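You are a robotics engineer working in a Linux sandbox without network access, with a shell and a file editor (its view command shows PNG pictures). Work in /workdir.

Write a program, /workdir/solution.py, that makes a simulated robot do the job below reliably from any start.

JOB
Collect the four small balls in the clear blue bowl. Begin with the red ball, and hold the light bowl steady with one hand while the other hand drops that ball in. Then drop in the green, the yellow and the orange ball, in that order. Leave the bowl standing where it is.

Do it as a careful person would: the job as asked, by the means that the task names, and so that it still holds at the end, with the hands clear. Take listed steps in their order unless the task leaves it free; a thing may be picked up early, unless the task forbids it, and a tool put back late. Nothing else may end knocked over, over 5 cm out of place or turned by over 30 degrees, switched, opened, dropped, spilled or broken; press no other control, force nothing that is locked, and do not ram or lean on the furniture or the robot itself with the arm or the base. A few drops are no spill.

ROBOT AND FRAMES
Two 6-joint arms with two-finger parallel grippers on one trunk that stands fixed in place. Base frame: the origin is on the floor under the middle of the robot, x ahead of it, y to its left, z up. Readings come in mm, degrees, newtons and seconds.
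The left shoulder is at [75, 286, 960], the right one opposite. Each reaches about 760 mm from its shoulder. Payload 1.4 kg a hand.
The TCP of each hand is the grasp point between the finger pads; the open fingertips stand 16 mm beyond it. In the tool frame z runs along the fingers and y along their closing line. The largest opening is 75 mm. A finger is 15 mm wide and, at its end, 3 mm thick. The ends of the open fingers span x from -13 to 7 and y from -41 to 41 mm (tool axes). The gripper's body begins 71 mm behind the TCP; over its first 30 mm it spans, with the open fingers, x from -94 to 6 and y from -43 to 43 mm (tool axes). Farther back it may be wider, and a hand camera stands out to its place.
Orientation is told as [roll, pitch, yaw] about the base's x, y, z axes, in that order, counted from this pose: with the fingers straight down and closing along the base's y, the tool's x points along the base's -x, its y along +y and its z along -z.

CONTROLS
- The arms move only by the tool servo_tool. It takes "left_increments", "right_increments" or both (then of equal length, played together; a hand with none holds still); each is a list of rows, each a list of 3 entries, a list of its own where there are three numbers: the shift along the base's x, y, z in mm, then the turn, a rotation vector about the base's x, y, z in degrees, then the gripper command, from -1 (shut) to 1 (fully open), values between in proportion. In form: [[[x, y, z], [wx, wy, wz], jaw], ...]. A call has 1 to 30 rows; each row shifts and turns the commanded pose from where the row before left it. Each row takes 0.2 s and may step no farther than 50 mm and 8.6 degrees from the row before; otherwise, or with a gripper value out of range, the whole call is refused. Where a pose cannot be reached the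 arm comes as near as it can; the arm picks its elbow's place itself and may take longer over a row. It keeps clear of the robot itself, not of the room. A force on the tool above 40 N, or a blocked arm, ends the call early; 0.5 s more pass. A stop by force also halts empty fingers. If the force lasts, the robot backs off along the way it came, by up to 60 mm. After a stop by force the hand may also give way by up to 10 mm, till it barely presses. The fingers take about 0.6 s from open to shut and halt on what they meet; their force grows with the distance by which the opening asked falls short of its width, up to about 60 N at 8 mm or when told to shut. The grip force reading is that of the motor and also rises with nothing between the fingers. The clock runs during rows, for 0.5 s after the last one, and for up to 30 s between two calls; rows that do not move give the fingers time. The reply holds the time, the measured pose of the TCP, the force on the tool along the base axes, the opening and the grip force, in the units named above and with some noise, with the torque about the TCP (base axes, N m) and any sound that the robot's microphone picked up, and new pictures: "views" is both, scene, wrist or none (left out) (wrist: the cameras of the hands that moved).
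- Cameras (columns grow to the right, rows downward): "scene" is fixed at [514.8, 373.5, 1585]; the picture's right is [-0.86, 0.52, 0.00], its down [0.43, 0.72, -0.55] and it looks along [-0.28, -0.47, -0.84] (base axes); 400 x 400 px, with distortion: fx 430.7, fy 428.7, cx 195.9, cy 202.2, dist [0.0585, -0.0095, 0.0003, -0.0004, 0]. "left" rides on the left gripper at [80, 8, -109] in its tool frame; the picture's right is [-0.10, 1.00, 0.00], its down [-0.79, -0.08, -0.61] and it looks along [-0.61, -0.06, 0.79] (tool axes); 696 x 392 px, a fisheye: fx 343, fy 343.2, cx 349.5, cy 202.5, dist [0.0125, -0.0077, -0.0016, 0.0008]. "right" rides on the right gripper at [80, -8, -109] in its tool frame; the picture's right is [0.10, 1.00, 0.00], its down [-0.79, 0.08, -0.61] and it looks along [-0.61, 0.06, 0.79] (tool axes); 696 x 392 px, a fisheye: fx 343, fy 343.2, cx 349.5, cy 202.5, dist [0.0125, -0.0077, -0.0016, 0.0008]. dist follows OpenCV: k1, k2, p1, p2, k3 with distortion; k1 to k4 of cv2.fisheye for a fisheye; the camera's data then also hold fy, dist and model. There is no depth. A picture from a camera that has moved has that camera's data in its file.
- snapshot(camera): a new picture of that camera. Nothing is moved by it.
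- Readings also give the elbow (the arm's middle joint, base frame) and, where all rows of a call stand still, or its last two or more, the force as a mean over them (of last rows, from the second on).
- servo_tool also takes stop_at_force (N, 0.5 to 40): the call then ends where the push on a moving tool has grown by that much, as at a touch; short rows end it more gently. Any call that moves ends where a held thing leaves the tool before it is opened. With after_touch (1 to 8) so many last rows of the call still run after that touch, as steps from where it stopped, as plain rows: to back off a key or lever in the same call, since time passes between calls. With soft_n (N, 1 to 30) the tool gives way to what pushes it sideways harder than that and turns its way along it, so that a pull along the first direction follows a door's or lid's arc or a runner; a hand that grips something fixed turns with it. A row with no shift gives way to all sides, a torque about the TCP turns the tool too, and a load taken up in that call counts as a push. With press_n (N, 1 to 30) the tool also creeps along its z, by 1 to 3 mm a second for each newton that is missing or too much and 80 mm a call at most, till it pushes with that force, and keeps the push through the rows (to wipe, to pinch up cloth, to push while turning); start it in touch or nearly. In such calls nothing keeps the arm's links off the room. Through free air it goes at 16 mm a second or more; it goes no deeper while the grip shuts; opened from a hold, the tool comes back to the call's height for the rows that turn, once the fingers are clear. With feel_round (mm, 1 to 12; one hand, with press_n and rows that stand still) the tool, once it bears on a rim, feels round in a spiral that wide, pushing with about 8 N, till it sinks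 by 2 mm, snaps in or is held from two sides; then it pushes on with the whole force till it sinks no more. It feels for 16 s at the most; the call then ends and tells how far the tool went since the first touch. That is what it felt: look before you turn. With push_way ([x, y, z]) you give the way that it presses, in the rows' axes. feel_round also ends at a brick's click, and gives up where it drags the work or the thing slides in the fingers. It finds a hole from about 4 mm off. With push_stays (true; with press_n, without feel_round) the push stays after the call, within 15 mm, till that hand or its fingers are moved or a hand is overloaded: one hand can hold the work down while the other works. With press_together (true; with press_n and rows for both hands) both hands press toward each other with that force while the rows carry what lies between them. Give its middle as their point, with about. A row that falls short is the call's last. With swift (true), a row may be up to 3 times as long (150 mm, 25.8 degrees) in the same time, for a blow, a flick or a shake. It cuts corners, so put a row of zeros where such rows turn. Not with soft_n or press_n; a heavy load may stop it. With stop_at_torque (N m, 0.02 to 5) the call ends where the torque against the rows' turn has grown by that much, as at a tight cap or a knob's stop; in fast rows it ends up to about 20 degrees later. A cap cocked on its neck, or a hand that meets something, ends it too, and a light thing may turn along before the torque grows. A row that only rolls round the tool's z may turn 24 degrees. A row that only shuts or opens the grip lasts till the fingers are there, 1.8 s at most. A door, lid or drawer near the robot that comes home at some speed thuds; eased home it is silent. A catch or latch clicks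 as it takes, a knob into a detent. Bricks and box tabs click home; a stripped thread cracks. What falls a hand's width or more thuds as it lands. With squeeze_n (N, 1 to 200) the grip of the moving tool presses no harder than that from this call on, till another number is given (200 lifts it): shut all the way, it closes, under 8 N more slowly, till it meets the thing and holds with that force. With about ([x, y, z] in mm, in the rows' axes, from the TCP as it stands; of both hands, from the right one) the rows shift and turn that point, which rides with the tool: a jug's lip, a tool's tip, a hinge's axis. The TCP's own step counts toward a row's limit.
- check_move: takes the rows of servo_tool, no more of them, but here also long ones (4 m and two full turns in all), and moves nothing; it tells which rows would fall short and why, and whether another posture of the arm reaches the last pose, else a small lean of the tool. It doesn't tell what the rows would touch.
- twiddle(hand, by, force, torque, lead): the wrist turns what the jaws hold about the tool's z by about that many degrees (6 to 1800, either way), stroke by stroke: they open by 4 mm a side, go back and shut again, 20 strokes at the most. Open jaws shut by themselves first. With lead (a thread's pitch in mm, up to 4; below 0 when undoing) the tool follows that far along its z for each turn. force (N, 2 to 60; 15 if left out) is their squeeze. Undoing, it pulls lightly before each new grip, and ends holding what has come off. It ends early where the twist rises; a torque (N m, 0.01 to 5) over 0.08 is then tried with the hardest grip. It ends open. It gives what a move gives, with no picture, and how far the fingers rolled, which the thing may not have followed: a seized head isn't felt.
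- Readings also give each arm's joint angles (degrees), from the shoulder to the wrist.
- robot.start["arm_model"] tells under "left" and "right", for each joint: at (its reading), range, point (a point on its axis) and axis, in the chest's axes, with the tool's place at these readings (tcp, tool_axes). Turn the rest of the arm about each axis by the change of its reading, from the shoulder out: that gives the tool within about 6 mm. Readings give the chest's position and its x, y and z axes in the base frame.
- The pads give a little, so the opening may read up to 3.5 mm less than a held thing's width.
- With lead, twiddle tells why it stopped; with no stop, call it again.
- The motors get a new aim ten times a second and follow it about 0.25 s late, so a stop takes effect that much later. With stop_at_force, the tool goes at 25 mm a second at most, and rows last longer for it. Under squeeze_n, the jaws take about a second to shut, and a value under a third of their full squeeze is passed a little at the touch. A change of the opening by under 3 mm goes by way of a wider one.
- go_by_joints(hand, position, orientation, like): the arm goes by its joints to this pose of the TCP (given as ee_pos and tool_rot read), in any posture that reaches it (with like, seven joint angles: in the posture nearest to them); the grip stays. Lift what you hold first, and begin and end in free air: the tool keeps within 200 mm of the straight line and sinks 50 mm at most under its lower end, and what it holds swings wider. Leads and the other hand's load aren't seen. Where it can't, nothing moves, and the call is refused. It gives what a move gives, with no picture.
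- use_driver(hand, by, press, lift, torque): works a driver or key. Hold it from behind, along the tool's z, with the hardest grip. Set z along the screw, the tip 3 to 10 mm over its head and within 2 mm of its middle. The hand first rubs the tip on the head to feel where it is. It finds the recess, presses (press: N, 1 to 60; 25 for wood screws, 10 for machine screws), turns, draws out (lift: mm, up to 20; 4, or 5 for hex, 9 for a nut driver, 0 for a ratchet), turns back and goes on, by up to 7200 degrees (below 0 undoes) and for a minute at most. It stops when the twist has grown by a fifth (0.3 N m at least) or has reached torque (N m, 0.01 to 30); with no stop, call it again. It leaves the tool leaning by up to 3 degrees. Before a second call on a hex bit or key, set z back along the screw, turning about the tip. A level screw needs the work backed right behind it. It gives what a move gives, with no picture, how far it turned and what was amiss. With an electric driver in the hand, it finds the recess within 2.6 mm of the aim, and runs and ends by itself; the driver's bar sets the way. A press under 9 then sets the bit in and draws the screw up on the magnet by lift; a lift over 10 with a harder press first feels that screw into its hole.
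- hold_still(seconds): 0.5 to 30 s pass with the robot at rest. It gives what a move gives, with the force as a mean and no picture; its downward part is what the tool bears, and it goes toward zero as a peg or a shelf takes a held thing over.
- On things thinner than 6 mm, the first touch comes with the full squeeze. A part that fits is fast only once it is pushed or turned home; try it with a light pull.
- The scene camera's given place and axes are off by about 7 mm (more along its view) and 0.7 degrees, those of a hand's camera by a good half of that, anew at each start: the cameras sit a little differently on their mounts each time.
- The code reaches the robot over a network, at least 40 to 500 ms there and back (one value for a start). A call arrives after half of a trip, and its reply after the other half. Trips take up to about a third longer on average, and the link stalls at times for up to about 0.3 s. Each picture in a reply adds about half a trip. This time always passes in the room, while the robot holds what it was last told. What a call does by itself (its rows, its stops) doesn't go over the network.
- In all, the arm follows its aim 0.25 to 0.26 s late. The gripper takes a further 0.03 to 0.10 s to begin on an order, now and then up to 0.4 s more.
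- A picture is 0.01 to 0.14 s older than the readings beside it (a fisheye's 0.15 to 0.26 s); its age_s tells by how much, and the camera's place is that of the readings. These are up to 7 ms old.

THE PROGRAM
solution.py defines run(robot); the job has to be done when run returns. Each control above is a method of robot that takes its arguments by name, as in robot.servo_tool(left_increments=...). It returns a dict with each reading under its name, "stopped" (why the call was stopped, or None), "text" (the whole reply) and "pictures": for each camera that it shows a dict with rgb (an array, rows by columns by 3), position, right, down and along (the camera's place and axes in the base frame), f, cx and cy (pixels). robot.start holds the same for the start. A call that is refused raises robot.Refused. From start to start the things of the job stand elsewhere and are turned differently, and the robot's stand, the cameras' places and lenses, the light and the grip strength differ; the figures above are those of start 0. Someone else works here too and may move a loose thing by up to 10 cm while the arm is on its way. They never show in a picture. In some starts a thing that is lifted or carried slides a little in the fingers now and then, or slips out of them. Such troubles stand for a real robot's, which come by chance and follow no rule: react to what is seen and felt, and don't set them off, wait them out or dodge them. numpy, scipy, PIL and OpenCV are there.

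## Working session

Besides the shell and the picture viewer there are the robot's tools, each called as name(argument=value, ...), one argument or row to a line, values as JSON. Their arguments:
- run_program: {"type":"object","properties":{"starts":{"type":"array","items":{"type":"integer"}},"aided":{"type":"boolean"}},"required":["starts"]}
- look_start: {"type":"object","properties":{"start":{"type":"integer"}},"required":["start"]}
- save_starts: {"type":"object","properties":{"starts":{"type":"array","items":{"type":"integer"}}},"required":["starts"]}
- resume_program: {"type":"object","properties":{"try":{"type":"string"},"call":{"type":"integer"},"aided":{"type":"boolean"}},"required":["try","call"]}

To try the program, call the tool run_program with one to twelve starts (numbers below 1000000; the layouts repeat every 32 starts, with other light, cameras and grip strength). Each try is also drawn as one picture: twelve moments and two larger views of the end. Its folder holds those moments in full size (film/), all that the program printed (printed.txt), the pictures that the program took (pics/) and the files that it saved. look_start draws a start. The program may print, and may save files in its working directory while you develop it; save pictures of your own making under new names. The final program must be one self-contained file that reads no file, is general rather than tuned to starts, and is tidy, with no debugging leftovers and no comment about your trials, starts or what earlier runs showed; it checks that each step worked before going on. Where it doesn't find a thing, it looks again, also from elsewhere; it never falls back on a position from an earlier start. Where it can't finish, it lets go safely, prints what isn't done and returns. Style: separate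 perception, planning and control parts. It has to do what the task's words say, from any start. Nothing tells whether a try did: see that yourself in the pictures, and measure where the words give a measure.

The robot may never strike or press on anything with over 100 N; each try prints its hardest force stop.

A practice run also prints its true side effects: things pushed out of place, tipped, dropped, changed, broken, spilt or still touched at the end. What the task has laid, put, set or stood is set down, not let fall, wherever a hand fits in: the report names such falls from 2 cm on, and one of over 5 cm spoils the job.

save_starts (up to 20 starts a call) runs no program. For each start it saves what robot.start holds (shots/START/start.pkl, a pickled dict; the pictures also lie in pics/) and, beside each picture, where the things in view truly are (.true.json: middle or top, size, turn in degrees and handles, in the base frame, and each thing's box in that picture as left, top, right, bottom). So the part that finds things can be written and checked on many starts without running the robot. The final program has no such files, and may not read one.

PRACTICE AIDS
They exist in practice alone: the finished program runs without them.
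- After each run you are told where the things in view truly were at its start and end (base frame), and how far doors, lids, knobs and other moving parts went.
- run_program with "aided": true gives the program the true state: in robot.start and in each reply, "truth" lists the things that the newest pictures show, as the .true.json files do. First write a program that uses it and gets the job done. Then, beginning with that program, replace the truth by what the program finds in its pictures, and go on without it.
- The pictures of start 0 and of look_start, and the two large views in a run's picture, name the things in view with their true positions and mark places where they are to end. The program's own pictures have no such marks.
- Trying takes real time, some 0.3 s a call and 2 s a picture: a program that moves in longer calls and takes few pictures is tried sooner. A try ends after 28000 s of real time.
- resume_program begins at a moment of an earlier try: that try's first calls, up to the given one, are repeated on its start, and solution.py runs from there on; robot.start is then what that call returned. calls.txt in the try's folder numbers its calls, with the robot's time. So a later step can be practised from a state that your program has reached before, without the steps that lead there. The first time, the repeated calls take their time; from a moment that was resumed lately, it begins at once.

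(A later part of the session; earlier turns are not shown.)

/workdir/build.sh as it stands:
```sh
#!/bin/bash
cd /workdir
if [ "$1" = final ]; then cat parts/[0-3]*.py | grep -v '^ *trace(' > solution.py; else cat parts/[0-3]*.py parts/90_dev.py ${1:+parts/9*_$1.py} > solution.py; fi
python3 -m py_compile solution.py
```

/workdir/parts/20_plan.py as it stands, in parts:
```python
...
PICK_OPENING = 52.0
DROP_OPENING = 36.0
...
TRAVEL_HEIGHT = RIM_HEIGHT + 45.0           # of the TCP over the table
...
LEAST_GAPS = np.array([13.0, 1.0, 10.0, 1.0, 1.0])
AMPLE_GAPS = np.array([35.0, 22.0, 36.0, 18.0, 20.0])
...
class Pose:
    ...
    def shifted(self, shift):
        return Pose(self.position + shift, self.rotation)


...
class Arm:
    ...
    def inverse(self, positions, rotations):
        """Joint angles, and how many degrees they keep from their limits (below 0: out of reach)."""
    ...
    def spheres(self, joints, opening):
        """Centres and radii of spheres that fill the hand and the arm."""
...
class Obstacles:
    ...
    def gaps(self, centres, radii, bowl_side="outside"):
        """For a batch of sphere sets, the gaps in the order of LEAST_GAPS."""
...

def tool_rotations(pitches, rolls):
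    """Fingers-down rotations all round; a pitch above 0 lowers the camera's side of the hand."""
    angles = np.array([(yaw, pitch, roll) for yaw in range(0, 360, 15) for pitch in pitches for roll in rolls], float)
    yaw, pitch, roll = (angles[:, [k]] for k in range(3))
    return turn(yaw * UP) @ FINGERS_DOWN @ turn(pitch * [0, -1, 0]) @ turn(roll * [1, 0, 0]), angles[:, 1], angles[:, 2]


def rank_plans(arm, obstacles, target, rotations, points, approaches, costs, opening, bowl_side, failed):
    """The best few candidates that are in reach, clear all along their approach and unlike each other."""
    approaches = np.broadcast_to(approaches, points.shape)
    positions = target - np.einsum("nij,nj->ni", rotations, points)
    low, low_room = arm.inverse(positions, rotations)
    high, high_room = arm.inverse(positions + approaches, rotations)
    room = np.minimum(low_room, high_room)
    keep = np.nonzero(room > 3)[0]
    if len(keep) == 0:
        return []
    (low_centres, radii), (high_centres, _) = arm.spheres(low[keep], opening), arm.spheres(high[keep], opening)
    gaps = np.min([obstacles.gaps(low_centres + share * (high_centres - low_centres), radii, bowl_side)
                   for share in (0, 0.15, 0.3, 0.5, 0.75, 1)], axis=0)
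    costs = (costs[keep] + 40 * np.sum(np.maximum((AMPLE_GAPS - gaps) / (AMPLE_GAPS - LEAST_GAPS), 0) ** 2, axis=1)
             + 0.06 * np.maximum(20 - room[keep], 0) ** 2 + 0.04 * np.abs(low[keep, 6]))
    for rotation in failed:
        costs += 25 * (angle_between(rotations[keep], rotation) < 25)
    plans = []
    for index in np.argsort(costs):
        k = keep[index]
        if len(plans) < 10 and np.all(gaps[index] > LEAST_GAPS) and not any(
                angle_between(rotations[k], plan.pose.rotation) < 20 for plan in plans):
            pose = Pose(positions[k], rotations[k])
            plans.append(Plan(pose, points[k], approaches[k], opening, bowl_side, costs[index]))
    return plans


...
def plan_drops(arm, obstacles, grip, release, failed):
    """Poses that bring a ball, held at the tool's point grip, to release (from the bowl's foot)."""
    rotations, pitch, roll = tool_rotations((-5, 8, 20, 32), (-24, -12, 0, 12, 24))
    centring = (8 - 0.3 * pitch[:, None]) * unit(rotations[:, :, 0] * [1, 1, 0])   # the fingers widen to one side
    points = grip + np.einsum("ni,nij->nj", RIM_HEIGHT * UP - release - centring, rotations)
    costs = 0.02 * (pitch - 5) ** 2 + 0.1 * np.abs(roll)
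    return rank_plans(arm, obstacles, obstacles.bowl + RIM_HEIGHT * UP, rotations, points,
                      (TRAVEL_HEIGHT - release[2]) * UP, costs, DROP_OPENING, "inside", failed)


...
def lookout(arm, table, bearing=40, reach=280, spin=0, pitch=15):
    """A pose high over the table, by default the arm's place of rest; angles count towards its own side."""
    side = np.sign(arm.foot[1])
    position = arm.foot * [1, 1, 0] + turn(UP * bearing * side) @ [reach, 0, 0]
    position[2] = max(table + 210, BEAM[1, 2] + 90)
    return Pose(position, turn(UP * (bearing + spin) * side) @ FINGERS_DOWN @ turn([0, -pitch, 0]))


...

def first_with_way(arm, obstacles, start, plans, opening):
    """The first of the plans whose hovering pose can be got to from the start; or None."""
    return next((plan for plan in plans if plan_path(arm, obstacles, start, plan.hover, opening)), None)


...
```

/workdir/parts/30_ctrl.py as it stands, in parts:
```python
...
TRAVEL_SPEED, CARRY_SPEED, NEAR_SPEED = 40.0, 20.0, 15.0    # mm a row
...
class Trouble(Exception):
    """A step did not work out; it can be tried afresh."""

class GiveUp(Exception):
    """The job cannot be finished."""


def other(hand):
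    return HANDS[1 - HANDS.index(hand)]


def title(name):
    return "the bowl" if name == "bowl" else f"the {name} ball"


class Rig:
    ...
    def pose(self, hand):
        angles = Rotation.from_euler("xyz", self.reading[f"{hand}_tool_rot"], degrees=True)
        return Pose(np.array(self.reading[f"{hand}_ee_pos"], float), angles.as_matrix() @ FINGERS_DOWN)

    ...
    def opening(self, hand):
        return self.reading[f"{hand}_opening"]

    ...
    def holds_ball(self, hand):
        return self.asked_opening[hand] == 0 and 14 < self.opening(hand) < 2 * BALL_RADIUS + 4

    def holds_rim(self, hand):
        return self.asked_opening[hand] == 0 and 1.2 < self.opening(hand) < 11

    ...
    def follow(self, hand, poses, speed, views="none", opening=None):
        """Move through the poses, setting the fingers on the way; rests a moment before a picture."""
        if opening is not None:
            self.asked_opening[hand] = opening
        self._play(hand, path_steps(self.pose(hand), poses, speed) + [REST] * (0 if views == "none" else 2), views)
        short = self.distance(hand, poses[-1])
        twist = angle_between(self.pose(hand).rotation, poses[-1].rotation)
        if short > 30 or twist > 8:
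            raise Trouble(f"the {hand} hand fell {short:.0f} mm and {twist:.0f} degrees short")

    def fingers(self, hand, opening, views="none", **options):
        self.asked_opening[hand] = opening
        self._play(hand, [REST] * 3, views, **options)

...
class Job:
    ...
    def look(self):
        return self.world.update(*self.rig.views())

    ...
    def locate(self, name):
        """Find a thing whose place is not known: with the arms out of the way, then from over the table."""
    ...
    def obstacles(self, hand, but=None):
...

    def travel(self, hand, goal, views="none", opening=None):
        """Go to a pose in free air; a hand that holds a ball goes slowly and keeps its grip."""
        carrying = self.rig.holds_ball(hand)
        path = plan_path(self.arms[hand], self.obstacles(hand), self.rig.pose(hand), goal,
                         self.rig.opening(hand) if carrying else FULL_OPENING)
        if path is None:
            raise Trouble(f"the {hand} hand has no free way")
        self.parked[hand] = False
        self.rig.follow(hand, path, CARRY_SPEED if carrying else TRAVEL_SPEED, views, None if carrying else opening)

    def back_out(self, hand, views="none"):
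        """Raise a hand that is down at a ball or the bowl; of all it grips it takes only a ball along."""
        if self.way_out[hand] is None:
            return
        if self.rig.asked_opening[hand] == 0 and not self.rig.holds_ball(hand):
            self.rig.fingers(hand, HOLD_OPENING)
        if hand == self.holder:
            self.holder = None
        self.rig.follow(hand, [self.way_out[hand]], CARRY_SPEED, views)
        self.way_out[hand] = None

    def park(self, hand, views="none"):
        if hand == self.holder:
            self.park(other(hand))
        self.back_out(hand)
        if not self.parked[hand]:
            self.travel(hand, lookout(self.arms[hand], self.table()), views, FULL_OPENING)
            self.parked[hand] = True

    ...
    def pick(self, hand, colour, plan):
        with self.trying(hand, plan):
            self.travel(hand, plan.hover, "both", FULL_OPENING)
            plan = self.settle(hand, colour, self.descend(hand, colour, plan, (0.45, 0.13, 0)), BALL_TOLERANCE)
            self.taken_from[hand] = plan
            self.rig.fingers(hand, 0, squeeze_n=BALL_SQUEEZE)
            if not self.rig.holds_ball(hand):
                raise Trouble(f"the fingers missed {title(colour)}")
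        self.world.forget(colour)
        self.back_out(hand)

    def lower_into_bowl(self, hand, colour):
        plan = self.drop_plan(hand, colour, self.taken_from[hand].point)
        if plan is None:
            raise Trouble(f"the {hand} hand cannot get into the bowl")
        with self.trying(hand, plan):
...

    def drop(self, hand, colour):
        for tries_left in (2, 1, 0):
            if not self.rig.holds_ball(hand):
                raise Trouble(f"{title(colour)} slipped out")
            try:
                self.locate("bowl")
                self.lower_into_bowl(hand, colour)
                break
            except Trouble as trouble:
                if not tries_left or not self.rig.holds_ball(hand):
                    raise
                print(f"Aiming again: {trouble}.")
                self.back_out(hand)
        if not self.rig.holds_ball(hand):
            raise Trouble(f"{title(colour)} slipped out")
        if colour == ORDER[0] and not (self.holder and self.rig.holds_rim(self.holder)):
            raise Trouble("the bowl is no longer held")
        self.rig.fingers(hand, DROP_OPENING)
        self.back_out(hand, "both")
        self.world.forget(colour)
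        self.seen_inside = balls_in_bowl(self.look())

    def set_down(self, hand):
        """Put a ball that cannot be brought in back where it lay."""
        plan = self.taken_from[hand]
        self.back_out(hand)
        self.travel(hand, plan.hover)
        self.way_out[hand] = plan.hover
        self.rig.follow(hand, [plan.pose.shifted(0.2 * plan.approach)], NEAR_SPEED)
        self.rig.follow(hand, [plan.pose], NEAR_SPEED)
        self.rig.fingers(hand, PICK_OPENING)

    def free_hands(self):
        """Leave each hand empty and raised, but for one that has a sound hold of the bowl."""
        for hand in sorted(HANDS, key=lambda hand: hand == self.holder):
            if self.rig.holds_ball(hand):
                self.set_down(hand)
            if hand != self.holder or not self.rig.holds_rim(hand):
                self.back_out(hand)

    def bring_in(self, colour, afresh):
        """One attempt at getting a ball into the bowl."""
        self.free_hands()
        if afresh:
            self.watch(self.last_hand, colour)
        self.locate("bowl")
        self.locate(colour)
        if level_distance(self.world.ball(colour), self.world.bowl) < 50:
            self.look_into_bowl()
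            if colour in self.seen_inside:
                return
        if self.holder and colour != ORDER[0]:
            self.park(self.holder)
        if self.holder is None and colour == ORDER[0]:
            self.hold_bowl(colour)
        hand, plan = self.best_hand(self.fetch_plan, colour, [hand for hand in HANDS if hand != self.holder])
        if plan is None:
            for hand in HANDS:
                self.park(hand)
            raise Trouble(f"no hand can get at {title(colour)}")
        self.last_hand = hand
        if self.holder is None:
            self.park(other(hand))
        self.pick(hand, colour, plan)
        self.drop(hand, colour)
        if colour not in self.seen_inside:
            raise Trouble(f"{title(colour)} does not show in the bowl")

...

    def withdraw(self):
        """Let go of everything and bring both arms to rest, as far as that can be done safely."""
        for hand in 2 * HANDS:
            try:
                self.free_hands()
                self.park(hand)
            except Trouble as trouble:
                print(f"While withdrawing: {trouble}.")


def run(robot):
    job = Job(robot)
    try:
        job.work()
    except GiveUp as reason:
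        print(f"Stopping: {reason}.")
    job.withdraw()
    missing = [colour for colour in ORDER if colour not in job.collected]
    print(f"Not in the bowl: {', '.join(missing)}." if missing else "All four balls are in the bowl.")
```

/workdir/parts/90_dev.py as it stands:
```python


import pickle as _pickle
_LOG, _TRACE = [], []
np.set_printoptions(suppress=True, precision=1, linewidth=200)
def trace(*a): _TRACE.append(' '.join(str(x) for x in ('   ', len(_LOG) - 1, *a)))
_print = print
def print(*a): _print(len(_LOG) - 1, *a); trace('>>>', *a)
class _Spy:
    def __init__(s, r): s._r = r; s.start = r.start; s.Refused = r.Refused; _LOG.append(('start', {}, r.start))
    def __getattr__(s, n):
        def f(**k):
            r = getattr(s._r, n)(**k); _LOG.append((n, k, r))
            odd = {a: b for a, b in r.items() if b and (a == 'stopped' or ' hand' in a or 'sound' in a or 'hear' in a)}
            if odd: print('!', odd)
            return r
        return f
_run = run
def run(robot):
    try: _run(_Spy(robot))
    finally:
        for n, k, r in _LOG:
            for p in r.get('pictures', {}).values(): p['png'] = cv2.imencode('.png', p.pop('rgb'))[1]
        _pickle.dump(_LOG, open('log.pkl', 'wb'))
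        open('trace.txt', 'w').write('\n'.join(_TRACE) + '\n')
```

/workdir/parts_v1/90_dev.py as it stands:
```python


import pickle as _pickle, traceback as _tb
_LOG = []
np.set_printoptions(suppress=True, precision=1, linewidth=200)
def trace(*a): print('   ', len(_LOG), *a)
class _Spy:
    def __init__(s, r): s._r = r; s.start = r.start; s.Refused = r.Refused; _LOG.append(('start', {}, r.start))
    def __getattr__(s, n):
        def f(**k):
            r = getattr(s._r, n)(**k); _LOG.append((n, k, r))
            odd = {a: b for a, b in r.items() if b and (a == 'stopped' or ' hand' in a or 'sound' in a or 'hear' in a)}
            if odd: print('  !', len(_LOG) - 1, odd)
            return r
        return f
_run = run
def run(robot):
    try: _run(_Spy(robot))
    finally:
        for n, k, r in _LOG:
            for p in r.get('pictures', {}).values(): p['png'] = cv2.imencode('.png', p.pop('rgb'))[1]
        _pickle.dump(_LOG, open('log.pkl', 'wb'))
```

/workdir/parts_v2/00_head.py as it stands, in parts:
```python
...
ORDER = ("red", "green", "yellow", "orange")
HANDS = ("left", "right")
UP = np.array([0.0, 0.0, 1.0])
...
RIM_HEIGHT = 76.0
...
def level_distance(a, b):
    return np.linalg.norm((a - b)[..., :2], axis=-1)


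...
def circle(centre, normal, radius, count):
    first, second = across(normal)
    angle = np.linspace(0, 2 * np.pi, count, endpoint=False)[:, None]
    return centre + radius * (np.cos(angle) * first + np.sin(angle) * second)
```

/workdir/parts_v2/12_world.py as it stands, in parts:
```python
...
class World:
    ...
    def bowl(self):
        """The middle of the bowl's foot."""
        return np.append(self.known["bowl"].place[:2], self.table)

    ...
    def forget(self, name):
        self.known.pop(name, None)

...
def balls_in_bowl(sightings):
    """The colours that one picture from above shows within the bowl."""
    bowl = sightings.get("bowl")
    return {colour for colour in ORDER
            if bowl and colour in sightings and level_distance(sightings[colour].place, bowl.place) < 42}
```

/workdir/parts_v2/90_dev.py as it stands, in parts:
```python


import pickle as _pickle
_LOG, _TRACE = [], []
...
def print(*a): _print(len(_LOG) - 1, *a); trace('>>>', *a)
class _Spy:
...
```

```bash
cd /workdir && python3 - <<'EOF'
def sub(s, old, new):
    assert s.count(old) == 1, (s.count(old), old)
    return s.replace(old, new)
p='parts/20_plan.py'; s=open(p).read()
s=sub(s,'''def tool_rotations(pitches''','''def crowding(gaps):
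    """The cost of gaps that are less than ample."""
    return 40 * np.sum(np.maximum((AMPLE_GAPS - gaps) / (AMPLE_GAPS - LEAST_GAPS), 0) ** 2, axis=-1)


def tool_rotations(pitches''')
s=sub(s,'''    costs = (costs[keep] + 40 * np.sum(np.maximum((AMPLE_GAPS - gaps) / (AMPLE_GAPS - LEAST_GAPS), 0) ** 2, axis=1)
             + 0.06 * np.maximum(20 - room[keep], 0) ** 2 + 0.04 * np.abs(low[keep, 6]))
''','''    costs = costs[keep] + crowding(gaps) + 0.06 * np.maximum(20 - room[keep], 0) ** 2 + 0.04 * np.abs(low[keep, 6])
''')
s=sub(s,'''    costs = 0.02 * (pitch - 5) ** 2 + 0.1 * np.abs(roll)
    return rank_plans(arm, obstacles, obstacles.bowl + RIM_HEIGHT * UP, rotations, points,
                      (TRAVEL_HEIGHT - release[2]) * UP, costs, DROP_OPENING, "inside", failed)
''','''    approach = np.append(3 * release[:2], TRAVEL_HEIGHT - release[2])               # leans away from a holder
    costs = 0.02 * (pitch - 5) ** 2 + 0.1 * np.abs(roll)
    return rank_plans(arm, obstacles, obstacles.bowl + RIM_HEIGHT * UP, rotations, points, approach, costs,
                      DROP_OPENING, "inside", failed)
''')
s=sub(s,'''def first_with_way(''','''def plan_escape(arm, obstacles, pose, opening):
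    """For a hand that the robot's own guard has halted: the pose above and aside with the most room."""
    table = obstacles.bowl[2]
    shifts = circle(max(table + TRAVEL_HEIGHT - pose.position[2], 10) * UP, UP, 30.0, 12)
    rotations = np.tile(pose.rotation, (len(shifts), 1, 1))
    bowl_side = "inside" if level_distance(pose.position, obstacles.bowl) < 45 else "outside"
    costs = 0.2 * level_distance(pose.position + shifts, lookout(arm, table).position)
    for share in (0.3, 0.6, 1):
        joints, room = arm.inverse(pose.position + share * shifts, rotations)
        costs += crowding(obstacles.gaps(*arm.spheres(joints, opening), bowl_side)) + 1000 * (room < 0)
    return pose.shifted(shifts[costs.argmin()])


def first_with_way(''')
open(p,'w').write(s)

p='parts/30_ctrl.py'; s=open(p).read()
s=sub(s,'''class GiveUp(Exception):''','''class FellShort(Trouble):
    """A hand did not get to where it was sent."""


class GiveUp(Exception):''')
s=sub(s,'''raise Trouble(f"the {hand} hand fell {short''','''raise FellShort(f"the {hand} hand fell {short''')
s=sub(s,'''    def travel(self, hand, goal''','''    def move(self, hand, poses, speed, views="none", opening=None):
        """Follow the poses; a hand that is halted on the way gets a way out to the side."""
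        try:
            self.rig.follow(hand, poses, speed, views, opening)
        except FellShort:
            self.way_out[hand] = plan_escape(self.arms[hand], self.obstacles(hand), self.rig.pose(hand),
                                             self.rig.opening(hand))
            raise

    def travel(self, hand, goal''')
s=sub(s,'''        carrying = self.rig.holds_ball(hand)
        path =''','''        self.back_out(hand)
        carrying = self.rig.holds_ball(hand)
        path =''')
s=sub(s,'''self.rig.follow(hand, path, CARRY_SPEED if''','''self.move(hand, path, CARRY_SPEED if''')
s=sub(s,'''self.rig.follow(hand, [self.way_out[hand]], CARRY_SPEED, views)''','''self.move(hand, [self.way_out[hand]], CARRY_SPEED, views)''')
s=sub(s,'''        self.back_out(hand)
        if not self.parked[hand]:
''','''        if not self.parked[hand]:
''')
s=sub(s,'''        if hand == self.holder:
            self.park(other(hand))
        if not self.parked''','''        if hand == self.holder:
            self.park(other(hand))
        if not self.parked''')
old=s[s.index("    def drop(self, hand, colour):"):s.index("    def bring_in(self")]
new='''    def drop(self, hand, colour):
        for tries_left in (2, 1, 0):
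            try:
                self.back_out(hand)
                self.check_grip(hand, colour)
                self.locate("bowl")
                self.lower_into_bowl(hand, colour)
                break
            except Trouble as trouble:
                if not tries_left or not self.rig.holds_ball(hand):
                    raise
                print(f"Aiming again: {trouble}.")
        self.check_grip(hand, colour)
        if colour == ORDER[0] and not (self.holder and self.rig.holds_rim(self.holder)):
            raise Trouble("the bowl is no longer held")
        self.rig.fingers(hand, DROP_OPENING)
        self.back_out(hand, "both")
        self.world.forget(colour)
        self.seen_inside = balls_in_bowl(self.look())

    def set_down(self, hand):
        """Put a ball that is still in the hand back where it lay."""
        if not self.rig.holds_ball(hand):
            return
        plan = self.taken_from[hand]
        self.travel(hand, plan.hover)
        self.way_out[hand] = plan.hover
        self.rig.follow(hand, [plan.pose.shifted(0.2 * plan.approach)], NEAR_SPEED)
        self.rig.follow(hand, [plan.pose], NEAR_SPEED)
        self.rig.fingers(hand, PICK_OPENING)

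    def free_hands(self):
        """Leave each hand empty and raised; a hold of the bowl stays unless it is lost or was in a ball's way."""
        ball_not_let_in = any(self.rig.holds_ball(hand) for hand in HANDS)
        for hand in HANDS:
            if hand != self.holder:
                self.set_down(hand)
                self.back_out(hand)
        if self.holder and (ball_not_let_in or not self.rig.holds_rim(self.holder)):
            self.failed[self.holder].append(self.rig.pose(self.holder).rotation)
            self.park(self.holder)

'''
s=s.replace(old,new)
s=sub(s,'''        self.world.forget(colour)
        self.back_out(hand)

    def lower_into_bowl''','''        self.world.forget(colour)

    def check_grip(self, hand, colour):
        if not self.rig.holds_ball(hand):
            raise Trouble(f"{title(colour)} slipped out")

    def lower_into_bowl''')
old=s[s.index("    def withdraw(self):"):s.index("def run(robot):")]
new='''    def withdraw(self):
        """Let go of everything and bring both arms to rest, as far as that can be done safely."""
        for step in 3 * (self.set_down, self.back_out, self.park):
            for hand in sorted(HANDS, key=lambda hand: hand == self.holder):
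                try:
                    step(hand)
                except Trouble as trouble:
                    print(f"While withdrawing: {trouble}.")


'''
s=s.replace(old,new)
open(p,'w').write(s)
EOF
./build.sh move; grep -n "parked" parts/30_ctrl.py; sed -n '/def move/,/def aim/p' parts/30_ctrl.py; cat ev6.py | head -40
```

```text
124:        self.parked = dict.fromkeys(HANDS, False)
215:        self.parked[hand] = False
232:        if not self.parked[hand]:
234:            self.parked[hand] = True
    def move(self, hand, poses, speed, views="none", opening=None):
        """Follow the poses; a hand that is halted on the way gets a way out to the side."""
        try:
            self.rig.follow(hand, poses, speed, views, opening)
        except FellShort:
            self.way_out[hand] = plan_escape(self.arms[hand], self.obstacles(hand), self.rig.pose(hand),
                                             self.rig.opening(hand))
            raise

    def travel(self, hand, goal, views="none", opening=None):
        """Go to a pose in free air; a hand that holds a ball goes slowly and keeps its grip."""
        self.back_out(hand)
        carrying = self.rig.holds_ball(hand)
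        path = plan_path(self.arms[hand], self.obstacles(hand), self.rig.pose(hand), goal,
                         self.rig.opening(hand) if carrying else FULL_OPENING)
        if path is None:
            raise Trouble(f"the {hand} hand has no free way")
        self.parked[hand] = False
        self.move(hand, path, CARRY_SPEED if carrying else TRAVEL_SPEED, views, None if carrying else opening)

    def back_out(self, hand, views="none"):
        """Raise a hand that is down at a ball or the bowl; of all it grips it takes only a ball along."""
        if self.way_out[hand] is None:
            return
        if self.rig.asked_opening[hand] == 0 and not self.rig.holds_ball(hand):
            self.rig.fingers(hand, HOLD_OPENING)
        if hand == self.holder:
            self.holder = None
        self.move(hand, [self.way_out[hand]], CARRY_SPEED, views)
        self.way_out[hand] = None

    def park(self, hand, views="none"):
        if hand == self.holder:
            self.park(other(hand))
        if not self.parked[hand]:
            self.travel(hand, lookout(self.arms[hand], self.table()), views, FULL_OPENING)
            self.parked[hand] = True

    def aim(self, name, plan, leeway):
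import os
os.environ['OMP_NUM_THREADS']='1'; os.environ['OPENBLAS_NUM_THREADS']='1'
from replay import *
from multiprocessing import Pool
def rpy(R): return Rotation.from_matrix(R@FINGERS_DOWN.T).as_euler('xyz',degrees=True).round()
def layout(s):
    d,th=load(s)
    arms={h:Arm(d['arm_model'][h],d['chest position'],d['chest axes']) for h in HANDS}
    bowl=np.array([t for t in th if t['name']=='bowl'][0]['centre'],float); bowl[2]=740
    balls=[np.array(t['centre'],float) for t in th if t['name']=='ball']
    w=World()
    pics=d['pictures']; w.update(View(pics['scene']),{})
    B={c:min(balls,key=lambda b:level_distance(b,w.ball(c))) for c in ORDER}
    return arms,bowl,B
def job(s):
    arms,bowl,B=layout(s); t=time.time(); out=f'{s} bowl {bowl[:2]} red {B["red"][:2]}'
    for h in HANDS:
        o=other(h); ob=Obstacles(bowl,[B[c] for c in ORDER[1:]],None)
        hold=plan_steadying(arms[h],arms[o],ob,B['red'],[],[])
        if hold is None: out+=f'\n   {h} holds: none'; continue
        be=replace(ob,other_arm=arms[h].spheres_at(hold.pose,4.)); rel=release_point(bowl,hold.pose.position)
        f=plan_fetch(arms[o],be,lookout(arms[o],740),B['red'],rel,[])
        dr=first_with_way(arms[o],be,f.hover,plan_drops(arms[o],be,f.point,rel,[]),26)
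        out+=f'\n   {h} holds: {hold.cost:.0f} at {(hold.pose.position-bowl)[:2].round()} {rpy(hold.pose.rotation)} pick {rpy(f.pose.rotation)} {be.gaps(*arms[o].spheres_at(f.pose,52))[0].round()} drop {rpy(dr.pose.rotation)} {be.gaps(*arms[o].spheres_at(dr.pose,36),"inside")[0].round()}'
    t1=time.time()-t
    out+='\n   '
    for i,c in enumerate(ORDER[1:]):
        for h in HANDS:
            o=other(h); ob=Obstacles(bowl,[B[x] for x in ORDER[i+2:]],arms[o].spheres_at(lookout(arms[o],740),75))
            f=plan_fetch(arms[h],ob,lookout(arms[h],740),B[c],release_point(bowl),[])
            out+=f' {c[0]}{h[0].upper()}:'+(f'{f.cost:.0f}' if f else '-')
    return out+f'  t {t1:.0f} {time.time()-t-t1:.0f}'
if __name__=='__main__':
    with Pool(2) as P:
        for o in P.imap(job,[int(x) for x in sys.argv[1:]] or range(32)): print(o,flush=True)
```

```bash
cd /workdir && ./build.sh move && sed -i 's/3 \* release\[:2\]/0 * release[:2]/' solution.py && grep -n "release\[:2\]" solution.py; (python3 ev6.py > ev6_lean.txt 2>&1 &) ; sleep 1
```

```text
685:    approach = np.append(0 * release[:2], TRAVEL_HEIGHT - release[2])               # leans away from a holder
```

run_program(
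  starts=[11],
  aided=true,
)

```text
start 11: the program ran to its end; ended at 235 s after 82 calls; force stops 0; side effects: none; picture: runs/013_start11/film.png
truly, at the start (base frame, mm): ball middle [456.0, -274.0, 753.0], turned 29.0 degrees; bowl middle [342.0, 32.0, 778.0], turned 79.0 degrees; ball middle [472.0, 4.0, 753.0], turned -31.0 degrees; ball middle [370.0, -190.0, 753.0], turned -126.0 degrees; ball middle [503.0, 185.0, 753.0], turned 120.0 degrees
truly, at the end (base frame, mm): ball middle [364.0, 42.0, 757.0], turned 152.0 degrees; bowl middle [341.0, 29.0, 778.0], turned 81.0 degrees; ball middle [316.0, 25.0, 757.0], turned -89.0 degrees; ball middle [347.0, 5.0, 757.0], turned -173.0 degrees; ball middle [340.0, 33.0, 764.0], turned 97.0 degrees; ball tray middle [625.0, -535.0, 753.0], turned -90.0 degrees
3 Trying again: the bowl is not where it was.
23 ! {'right hand out of reach, approached as far as the arm can': 'row 4 (row 4: the arm would meet the other arm; short by 7.0 mm and 0.0 degrees)'}
23 Trying again: the right hand fell 30 mm and 1 degrees short.
32 Trying again: the green ball is not where it was.
43 Aiming again: the bowl is not where it was.
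50 Trying again: the yellow ball is not where it was.
66 Trying again: the orange ball is not where it was.
76 Aiming again: the bowl is not where it was.
82 All four balls are in the bowl.
```

```bash
cd /workdir && sleep 120; while pgrep -f ev6.py >/dev/null; do sleep 5; done; cut -c1-200 ev6_lean.txt | grep -v "holds: none" | head -130; ./build.sh slip; sed -i 's/^SEED, P_WHEN = .*/SEED, P_WHEN = 1, [0.15, 0.85, 0.0, 0.0]/' solution.py
```

```text
0 bowl [400. -98.] red [ 444. -283.]
   left holds: 63 at [29. 55.] [-18. -29. -21.] pick [0. 0. 0.] [124.  45. 178.  64.  77.] drop [ 12.  -8. -15.] [109. 122.  19.  89.  11.]
    gL:51 gR:60 yL:- yR:50 oL:40 oR:68  t 5 2
1 bowl [353. -81.] red [ 312. -243.]
   left holds: 61 at [-4. 62.] [-17. -17.   5.] pick [ 0.  0. 15.] [ 48.  14. 137.  64.  38.] drop [12.  5. -0.] [ 97. 118.  29.  85.   4.]
    gL:38 gR:65 yL:71 yR:27 oL:28 oR:76  t 4 2
2 bowl [361.  86.] red [ 396. -157.]
   left holds: 54 at [-23.  59.] [-16.  10.  12.] pick [ 0.  0. 30.] [128.  64. 218.  64. 119.] drop [12. -8. -0.] [ 80. 148.  24.  89.  10.]
    gL:53 gR:79 yL:- yR:40 oL:40 oR:-  t 4 2
3 bowl [471. -43.] red [ 560. -191.]
   left holds: 66 at [13. 60.] [-18. -29.  -6.] pick [  0. -20.  15.] [114.  75. 153.  63.  54.] drop [12. -8. -0.] [121. 105.  27.  92.  12.]
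    gL:56 gR:71 yL:72 yR:37 oL:45 oR:59  t 4 2
4 bowl [349.  88.] red [ 504. -156.]
   left holds: 65 at [-23.  59.] [-16.  10.  12.] pick [  0. -10.  15.] [115. 118. 263.  64. 173.] drop [12. -8. -0.] [ 69. 171.  24.  91.  11.]
    gL:38 gR:- yL:76 yR:28 oL:44 oR:-  t 4 2
5 bowl [429. -59.] red [ 406. -181.]
   left holds: 57 at [-23.  59.] [-16.  10.  12.] pick [  0.   0. -45.] [132. 116. 108.  64.  18.] drop [ 12. -20. -15.] [127. 116.  25.  86.  12.]
    gL:55 gR:69 yL:- yR:40 oL:54 oR:-  t 4 2
6 bowl [378. -33.] red [ 588. -178.]
   left holds: 86 at [11. 62.] [-16.  -5. -14.] pick [  0. -20.  15.] [104.  61. 146.  63. 113.] drop [ 12. -20. -15.] [ 71. 149.  21.  89.   9.]
    gL:38 gR:75 yL:- yR:66 oL:49 oR:70  t 3 2
7 bowl [231. 202.] red [392.  85.]
   left holds: 97 at [-7. 63.] [-16.  10.  -3.] pick [  0. -10.  45.] [100.  28. 104.  64.  84.] drop [ 12.   5. -30.] [30. 92. 28. 87.  3.]
   right holds: 187 at [  6. -62.] [ -16.   -5. -179.] pick [ 0. 35. 45.] [104.  28.  28.  26.  96.] drop [-24.  -8. -45.] [ 14. 125.  20.  79.   3.]
    gL:28 gR:- yL:38 yR:58 oL:27 oR:-  t 9 2
8 bowl [421.  53.] red [ 527. -187.]
   left holds: 63 at [-23.  59.] [-16.  10.  12.] pick [  0. -10.  15.] [111. 100. 248.  64. 147.] drop [12. -8. -0.] [117. 146.  26.  91.  11.]
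    gL:38 gR:93 yL:62 yR:40 oL:60 oR:-  t 3 2
9 bowl [372.  80.] red [ 466. -158.]
   left holds: 61 at [-23.  59.] [-16.  10.  12.] pick [ 0.  0. 15.] [112.  92. 240.  64. 142.] drop [12. -8. -0.] [ 91. 209.  24.  89.  10.]
    gL:48 gR:- yL:- yR:45 oL:38 oR:-  t 4 2
10 bowl [514. -68.] red [ 494. -319.]
   left holds: 59 at [-4. 62.] [-17. -17.   5.] pick [0. 0. 0.] [111.  96. 246.  64. 137.] drop [12. -8. -0.] [111. 140.  23.  89.  10.]
    gL:60 gR:63 yL:91 yR:39 oL:55 oR:-  t 4 2
11 bowl [342.  32.] red [ 456. -274.]
   left holds: 58 at [-23.  59.] [-16.  10.  12.] pick [0. 0. 0.] [121.  78. 319.  64. 215.] drop [ 12. -20. -15.] [ 40. 113.  25.  86.  12.]
    gL:58 gR:59 yL:69 yR:34 oL:49 oR:-  t 4 2
12 bowl [460.  -7.] red [ 437. -221.]
   left holds: 51 at [13. 60.] [-18. -29.  -6.] pick [ 0.  0. 15.] [124.  70. 190.  64.  90.] drop [12. -8. -0.] [119.  96.  26.  89.  11.]
    gL:49 gR:68 yL:- yR:51 oL:43 oR:-  t 4 2
13 bowl [379.  27.] red [ 486. -180.]
   left holds: 65 at [-23.  59.] [-16.  10.  12.] pick [ 0.  0. 15.] [108.  60. 212.  64. 120.] drop [ 12. -20. -15.] [ 77. 152.  25.  86.  12.]
    gL:36 gR:- yL:- yR:44 oL:32 oR:69  t 4 2
14 bowl [390. -15.] red [ 485. -192.]
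   left holds: 64 at [-23.  59.] [-16.  10.  12.] pick [ 0.  0. 15.] [109.  86. 176.  64.  88.] drop [ 12. -20. -15.] [88. 91. 25. 86. 12.]
    gL:35 gR:70 yL:63 yR:38 oL:25 oR:77  t 4 2
15 bowl [507. -15.] red [ 488. -235.]
   left holds: 56 at [-3. 62.] [-18. -29.   9.] pick [  0.   0. -45.] [116.  26. 182.  64. 102.] drop [12. -8. 15.] [ 97. 156.  27.  89.  11.]
    gL:62 gR:- yL:- yR:52 oL:40 oR:71  t 3 1
16 bowl [469.  61.] red [ 567. -117.]
   left holds: 74 at [13. 60.] [-18. -29.  -6.] pick [  0. -20.  15.] [105. 103. 179.  63.  85.] drop [12. -8. -0.] [102.  94.  23.  92.  12.]
    gL:40 gR:- yL:- yR:63 oL:51 oR:-  t 3 1
17 bowl [354.  32.] red [ 449. -119.]
   left holds: 62 at [-23.  59.] [-16.  10.  12.] pick [ 0.  0. 30.] [113.  73. 137.  64.  64.] drop [ 12. -20. -15.] [ 52. 123.  25.  86.  12.]
   right holds: 156 at [-51. -37.] [-16.  10. 117.] pick [ 0. 35. 75.] [93. 59. 14. 26. 24.] drop [-12. -32. -75.] [140. 103.  24.  75.   6.]
    gL:50 gR:76 yL:60 yR:34 oL:37 oR:-  t 7 2
18 bowl [356.  51.] red [ 486. -195.]
   left holds: 64 at [-23.  59.] [-16.  10.  12.] pick [ 0.  0. 15.] [109. 136. 257.  64. 165.] drop [ 12. -20. -15.] [54. 96. 25. 86. 12.]
    gL:51 gR:77 yL:54 yR:31 oL:36 oR:-  t 3 2
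19 bowl [400.  -4.] red [ 424. -122.]
   left holds: 61 at [-23.  59.] [-16.  10.  12.] pick [  0.   0. -30.] [123.  92. 109.  64.  18.] drop [ 12. -20. -15.] [ 98. 126.  25.  86.  12.]
    gL:42 gR:- yL:68 yR:29 oL:36 oR:61  t 4 2
20 bowl [395. -75.] red [ 521. -235.]
   left holds: 75 at [29. 55.] [-18. -29. -21.] pick [  0. -10.  15.] [115.  67. 166.  64.  88.] drop [ 12.  -8. -15.] [104. 122.  18.  91.  11.]
    gL:54 gR:76 yL:105 yR:38 oL:39 oR:70  t 3 2
21 bowl [337. -79.] red [ 403. -201.]
   left holds: 65 at [-4. 62.] [-17. -17.   5.] pick [ 0.  0. 15.] [130.  89. 111.  64.  26.] drop [12.  5. -0.] [ 83. 126.  29.  85.   4.]
    gL:31 gR:53 yL:70 yR:26 oL:50 oR:69  t 4 2
22 bowl [407.   6.] red [ 418. -118.]
   left holds: 61 at [-23.  59.] [-16.  10.  12.] pick [  0.   0. -30.] [124.  75. 119.  64.  19.] drop [ 12. -20. -15.] [105.  91.  25.  86.  12.]
    gL:45 gR:73 yL:76 yR:33 oL:36 oR:-  t 4 2
23 bowl [348.  23.] red [ 510. -147.]
   left holds: 68 at [-23.  59.] [-16.  10.  12.] pick [  0. -10.  15.] [113.  41. 189.  64. 120.] drop [ 12. -20. -15.] [ 45. 129.  24.  87.  12.]
    gL:44 gR:75 yL:77 yR:42 oL:29 oR:77  t 3 2
24 bowl [386.  24.] red [ 401. -203.]
   left holds: 54 at [-23.  59.] [-16.  10.  12.] pick [ 0.  0. 15.] [130.  75. 212.  64. 109.] drop [ 12. -20. -15.] [ 84. 119.  25.  86.  12.]
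    gL:59 gR:80 yL:- yR:51 oL:49 oR:-  t 3 2
25 bowl [398.  14.] red [ 503. -210.]
   left holds: 65 at [-23.  59.] [-16.  10.  12.] pick [  0. -10.  15.] [119.  32. 229.  64. 132.] drop [ 12.  -8. -15.] [113. 176.  23.  91.  11.]
    gL:49 gR:- yL:83 yR:41 oL:37 oR:77  t 4 2
26 bowl [344. -62.] red [ 404. -168.]
   left holds: 68 at [-4. 62.] [-17. -17.   5.] pick [  0.   0. -15.] [129.  48. 105.  64.  21.] drop [12.  5. -0.] [ 89. 104.  29.  85.   4.]
    gL:39 gR:62 yL:76 yR:51 oL:32 oR:76  t 4 2
27 bowl [413.  -1.] red [581. -61.]
   left holds: 85 at [-23.  59.] [-16.  10.  12.] pick [  0.  35. -90.] [ 80.  51. 118.  26.  84.] drop [ 12. -20. -15.] [111. 169.  25.  86.  12.]
   right holds: 86 at [-19. -59.] [ 18. -29. -24.] pick [  0. -40. -60.] [ 89. 135.  57.  30.  32.] drop [-12.  -8. -30.] [122. 182.  27.  94.  12.]
    gL:43 gR:- yL:- yR:46 oL:39 oR:-  t 5 1
28 bowl [409.  95.] red [ 524. -261.]
   left holds: 61 at [-23.  59.] [-16.  10.  12.] pick [  0. -10.   0.] [116.  66. 367.  64. 258.] drop [12. -8. -0.] [111. 111.  26.  91.  11.]
    gL:39 gR:- yL:- yR:42 oL:40 oR:-  t 3 1
29 bowl [451.  79.] red [ 554. -215.]
   left holds: 65 at [-23.  59.] [-16.  10.  12.] pick [  0. -10.  15.] [103.  42. 301.  64. 197.] drop [12. -8. -0.] [101. 191.  26.  91.  11.]
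    gL:50 gR:- yL:- yR:53 oL:55 oR:-  t 3 1
30 bowl [424. -14.] red [ 428. -148.]
   left holds: 59 at [-23.  59.] [-16.  10.  12.] pick [0. 0. 0.] [122.  44. 123.  64.  20.] drop [ 12. -20. -15.] [122. 153.  25.  86.  12.]
    gL:48 gR:- yL:- yR:49 oL:46 oR:76  t 4 3
31 bowl [471. -12.] red [ 352. -120.]
   left holds: 47 at [13. 60.] [-18. -29.  -6.] pick [0. 0. 0.] [ 85. 195.  83.  64.  19.] drop [12. -8. -0.] [117. 131.  27.  89.  11.]
   right holds: 113 at [ 27. -56.] [ 17. -17.  25.] pick [  8. -40. -75.] [113. 129.  21.  32.  42.] drop [-12.  -8.  30.] [120. 118.  21.  98.  14.]
    gL:43 gR:65 yL:- yR:53 oL:38 oR:79  t 6 2
```

run_program(
  starts=[6,7,17,19,22,26,27,31],
  aided=true,
)

```text
start 6: the program ran to its end; ended at 126 s after 55 calls; force stops 14, the hardest at 40 N; side effects: none; picture: runs/014_start6/film.png
truly, at the start (base frame, mm): ball middle [588.0, -178.0, 753.0], turned -21.0 degrees; bowl middle [378.0, -33.0, 778.0], turned -29.0 degrees; ball middle [416.0, 194.0, 753.0], turned 147.0 degrees; ball middle [617.0, -283.0, 753.0], turned 107.0 degrees; ball middle [476.0, 110.0, 753.0], turned 82.0 degrees
truly, at the end (base frame, mm): ball middle [586.0, -176.0, 753.0], turned -21.0 degrees; bowl middle [378.0, -35.0, 778.0], turned -28.0 degrees; ball middle [416.0, 194.0, 753.0], turned 147.0 degrees; ball middle [617.0, -283.0, 753.0], turned 107.0 degrees; ball middle [476.0, 110.0, 753.0], turned 82.0 degrees; webcam plug middle [563.0, 547.0, 757.0], turned -35.0 degrees; laptop enter key middle [551.0, 627.0, 768.0], slid to -0.0 (shut 0.0, open 2.0); depth camera plug middle [632.0, 541.0, 756.0], turned 55.0 degrees; plastic table sheet middle [796.0, 159.0, 741.0], its own corners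 [[281.0, 368.0, 740.0], [1015.0, -371.0, 740.0], [1331.0, -53.0, 740.0], [720.0, 560.0, 740.0]], 100% lying open
truly, parts that move: laptop enter key slides from 0 (shut) to 2 (open) mm: -0 at the start, -0 to -0 on the way, -0 at the end
he readings are from after the stop); the commanded pose is now the measured one'}
49 While withdrawing: the right hand was stopped: stopped in row 4 (right hand): the force on the tool passed its limit at 40 N (the readings are from after the stop); the commanded pose is now the measured one.
50 ! {'stopped': 'stopped in row 4 (right hand): the force on the tool passed its limit at 40 N (the readings are from after the stop); the commanded pose is now the measured one', 'right hand out of reach, approached as far as the arm can': "row 3 (row 3: the arm can't take that pose from this posture; short by 17.0 mm and 2.0 degrees)", 'stopped in row 4 (right hand)': 'the force on the tool passed its limit at 40 N (the readings are from after the stop); the commanded pose is now the measured one'}
51 While withdrawing: the right hand was stopped: stopped in row 4 (right hand): the force on the tool passed its limit at 40 N (the readings are from after the stop); the commanded pose is now the measured one.
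52 ! {'stopped': 'stopped in row 4 (right hand): the force on the tool passed its limit at 40 N (the readings are from after the stop); the commanded pose is now the measured one', 'right hand out of reach, approached as far as the arm can': "row 3 (row 3: the arm can't take that pose from this posture; short by 14.0 mm and 2.0 degrees)", 'stopped in row 4 (right hand)': 'the force on the tool passed its limit at 40 N (the readings are from after the stop); the commanded pose is now the measured one'}
53 While withdrawing: the right hand was stopped: stopped in row 4 (right hand): the force on the tool passed its limit at 40 N (the readings are from after the stop); the commanded pose is now the measured one.
54 ! {'stopped': 'stopped in row 2 (right hand): the force on the tool passed its limit at 40 N (the readings are from after the stop); the commanded pose is now the measured one', 'right hand out of reach, approached as far as the arm can': "row 2 (row 2: the arm can't take that pose from this posture; short by 10.0 mm and 1.0 degrees)", 'stopped in row 2 (right hand)': 'the force on the tool passed its limit at 40 N (the readings are from after the stop); the commanded pose is now the measured one'}
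55 While withdrawing: the right hand was stopped: stopped in row 2 (right hand): the force on the tool passed its limit at 40 N (the readings are from after the stop); the commanded pose is now the measured one.
55 Not in the bowl: red, green, yellow, orange.

start 7: the program ran to its end; ended at 364 s after 143 calls; force stops 0; side effects: none; picture: runs/014_start7/film.png
truly, at the start (base frame, mm): ball middle [392.0, 85.0, 753.0], turned -55.0 degrees; bowl middle [231.0, 202.0, 778.0], turned 100.0 degrees; ball middle [83.0, 499.0, 753.0], turned 84.0 degrees; ball middle [320.0, 94.0, 753.0], turned 135.0 degrees; ball middle [247.0, 398.0, 753.0], turned -48.0 degrees
truly, at the end (base frame, mm): ball middle [249.0, 185.0, 757.0], turned -75.0 degrees; bowl middle [229.0, 200.0, 778.0], turned 100.0 degrees; ball middle [232.0, 224.0, 757.0], turned 92.0 degrees; ball middle [221.0, 178.0, 757.0], turned 99.0 degrees; ball middle [210.0, 206.0, 757.0], turned 180.0 degrees; plastic table sheet middle [548.0, 477.0, 741.0], its own corners [[33.0, 686.0, 740.0], [768.0, -53.0, 740.0], [1084.0, 265.0, 740.0], [473.0, 878.0, 740.0]], 100% lying open
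16 ! {'heard': 'thud'}
18 Trying again: the right hand was stopped: injected slip.
44 ! {'heard': 'thud'}
46 Trying again: the left hand was stopped: injected slip.
70 Trying again: the left hand was stopped: injected slip.
76 Trying again: the yellow ball does not show under the hand.
83 Trying again: the yellow ball does not show under the hand.
93 Trying again: the yellow ball does not show under the hand.
101 Trying again: the yellow ball does not show under the hand.
126 Trying again: the left hand was stopped: injected slip.
143 All four balls are in the bowl.

start 17: the program ran to its end; ended at 225 s after 90 calls; force stops 0; side effects: none; picture: runs/014_start17/film.png
truly, at the start (base frame, mm): ball middle [449.0, -119.0, 753.0], turned -52.0 degrees; bowl middle [354.0, 32.0, 778.0], turned -147.0 degrees; ball middle [483.0, 123.0, 753.0], turned 19.0 degrees; ball middle [346.0, -137.0, 753.0], turned 160.0 degrees; ball middle [417.0, 299.0, 753.0], turned 55.0 degrees; ball tray middle [575.0, -485.0, 753.0], turned -90.0 degrees
truly, at the end (base frame, mm): ball middle [337.0, 11.0, 757.0], turned -90.0 degrees; bowl middle [354.0, 30.0, 778.0], turned -148.0 degrees; ball middle [373.0, 46.0, 757.0], turned -21.0 degrees; ball middle [346.0, 54.0, 757.0], turned -127.0 degrees; ball middle [371.0, 13.0, 757.0], turned -7.0 degrees; ball tray middle [575.0, -485.0, 753.0], turned -90.0 degrees
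17 Trying again: the right hand was stopped: injected slip.
48 Trying again: the left hand was stopped: injected slip.
73 ! {'heard': 'thud'}
75 Trying again: the left hand was stopped: injected slip.
90 All four balls are in the bowl.

start 19: the program ran to its end; ended at 265 s after 103 calls; force stops 0; side effects: none; picture: runs/014_start19/film.png
truly, at the start (base frame, mm): ball middle [424.0, -122.0, 753.0], turned 82.0 degrees; bowl middle [400.0, -4.0, 778.0], turned 108.0 degrees; ball middle [463.0, 253.0, 753.0], turned 91.0 degrees; ball middle [317.0, -214.0, 753.0], turned 34.0 degrees; ball middle [364.0, 146.0, 753.0], turned 51.0 degrees
truly, at the end (base frame, mm): ball middle [414.0, -26.0, 757.0], turned -86.0 degrees; bowl middle [400.0, -5.0, 778.0], turned 109.0 degrees; ball middle [387.0, -21.0, 757.0], turned 29.0 degrees; ball middle [426.0, -2.0, 757.0], turned 178.0 degrees; ball middle [398.0, 17.0, 757.0], turned 74.0 degrees; ball tray middle [575.0, -485.0, 753.0], turned -90.0 degrees
17 Trying again: the right hand was stopped: injected slip.
45 ! {'heard': 'thud'}
47 Trying again: the left hand was stopped: injected slip.
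71 ! {'heard': 'thud'}
73 Trying again: the right hand was stopped: injected slip.
98 Trying again: the left hand was stopped: injected slip.
103 All four balls are in the bowl.

start 22: the program ran to its end; ended at 282 s after 113 calls; force stops 0; side effects: none; picture: runs/014_start22/film.png
truly, at the start (base frame, mm): ball middle [418.0, -118.0, 753.0], turned -40.0 degrees; bowl middle [407.0, 6.0, 778.0], turned -77.0 degrees; ball middle [426.0, 122.0, 753.0], turned 111.0 degrees; ball middle [370.0, -234.0, 753.0], turned -23.0 degrees; ball middle [403.0, 307.0, 753.0], turned 44.0 degrees
truly, at the end (base frame, mm): ball middle [432.0, 9.0, 757.0], turned -22.0 degrees; bowl middle [406.0, 8.0, 778.0], turned -76.0 degrees; ball middle [387.0, 25.0, 757.0], turned 55.0 degrees; ball middle [412.0, -17.0, 757.0], turned 108.0 degrees; ball middle [406.0, 8.0, 763.0], turned 17.0 degrees; ball tray middle [625.0, -485.0, 753.0], turned -90.0 degrees
18 Trying again: the right hand was stopped: injected slip.
45 ! {'heard': 'thud'}
47 Trying again: the left hand was stopped: injected slip.
70 ! {'heard': 'thud'}
72 Trying again: the right hand was stopped: injected slip.
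96 Trying again: the left hand was stopped: injected slip.
113 All four balls are in the bowl.

start 26: the program ran to its end; ended at 327 s after 113 calls; force stops 0; side effects: none; picture: runs/014_start26/film.png
truly, at the start (base frame, mm): ball middle [404.0, -168.0, 753.0], turned -24.0 degrees; bowl middle [344.0, -62.0, 778.0], turned -176.0 degrees; ball middle [393.0, 131.0, 753.0], turned -58.0 degrees; ball middle [496.0, -120.0, 753.0], turned 93.0 degrees; ball middle [358.0, 238.0, 753.0], turned 45.0 degrees
truly, at the end (base frame, mm): ball middle [328.0, -42.0, 757.0], turned -77.0 degrees; bowl middle [340.0, -64.0, 778.0], turned -179.0 degrees; ball middle [314.0, -65.0, 757.0], turned 31.0 degrees; ball middle [345.0, -65.0, 757.0], turned 65.0 degrees; ball middle [330.0, -58.0, 778.0], turned 34.0 degrees; ball tray middle [625.0, -485.0, 753.0], turned -90.0 degrees
16 ! {'heard': 'thud'}
18 Trying again: the right hand was stopped: injected slip.
44 ! {'heard': 'thud'}
46 Trying again: the left hand was stopped: injected slip.
71 Trying again: the right hand was stopped: injected slip.
113 All four balls are in the bowl.

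start 27: the program ran to its end; ended at 318 s after 113 calls; force stops 0; side effects: none; picture: runs/014_start27/film.png
truly, at the start (base frame, mm): ball middle [581.0, -61.0, 753.0], turned 172.0 degrees; bowl middle [413.0, -1.0, 778.0], turned 165.0 degrees; ball middle [469.0, 231.0, 753.0], turned -27.0 degrees; ball middle [486.0, -211.0, 753.0], turned -9.0 degrees; ball middle [426.0, 367.0, 753.0], turned -35.0 degrees
truly, at the end (base frame, mm): ball middle [433.0, 13.0, 757.0], turned 87.0 degrees; bowl middle [413.0, -3.0, 778.0], turned 164.0 degrees; ball middle [398.0, 17.0, 757.0], turned -44.0 degrees; ball middle [414.0, -29.0, 757.0], turned -38.0 degrees; ball middle [413.0, -3.0, 763.0], turned 41.0 degrees
17 ! {'heard': 'thud'}
19 Trying again: the right hand was stopped: injected slip.
45 ! {'heard': 'thud'}
47 Trying again: the left hand was stopped: injected slip.
70 ! {'heard': 'thud'}
72 Trying again: the right hand was stopped: injected slip.
96 ! {'heard': 'thud'}
98 Trying again: the left hand was stopped: injected slip.
113 All four balls are in the bowl.

start 31: the program ran to its end; ended at 299 s after 114 calls; force stops 0; side effects: none; picture: runs/014_start31/film.png
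truly, at the start (base frame, mm): ball middle [352.0, -120.0, 753.0], turned -57.0 degrees; bowl middle [471.0, -12.0, 778.0], turned -2.0 degrees; ball middle [401.0, 134.0, 753.0], turned 88.0 degrees; ball middle [530.0, -328.0, 753.0], turned -175.0 degrees; ball middle [386.0, 242.0, 753.0], turned 74.0 degrees
truly, at the end (base frame, mm): ball middle [475.0, 5.0, 757.0], turned 128.0 degrees; bowl middle [468.0, -20.0, 778.0], turned -4.0 degrees; ball middle [470.0, -45.0, 757.0], turned -145.0 degrees; ball middle [445.0, -31.0, 757.0], turned -108.0 degrees; ball middle [472.0, -20.0, 764.0], turned -21.0 degrees; ball tray middle [625.0, -485.0, 753.0], turned -90.0 degrees
16 ! {'heard': 'thud'}
18 Trying again: the right hand was stopped: injected slip.
45 ! {'heard': 'thud'}
47 Trying again: the left hand was stopped: injected slip.
70 ! {'heard': 'thud'}
72 Trying again: the right hand was stopped: injected slip.
97 ! {'heard': 'thud'}
99 Trying again: the left hand was stopped: injected slip.
114 All four balls are in the bowl.
```

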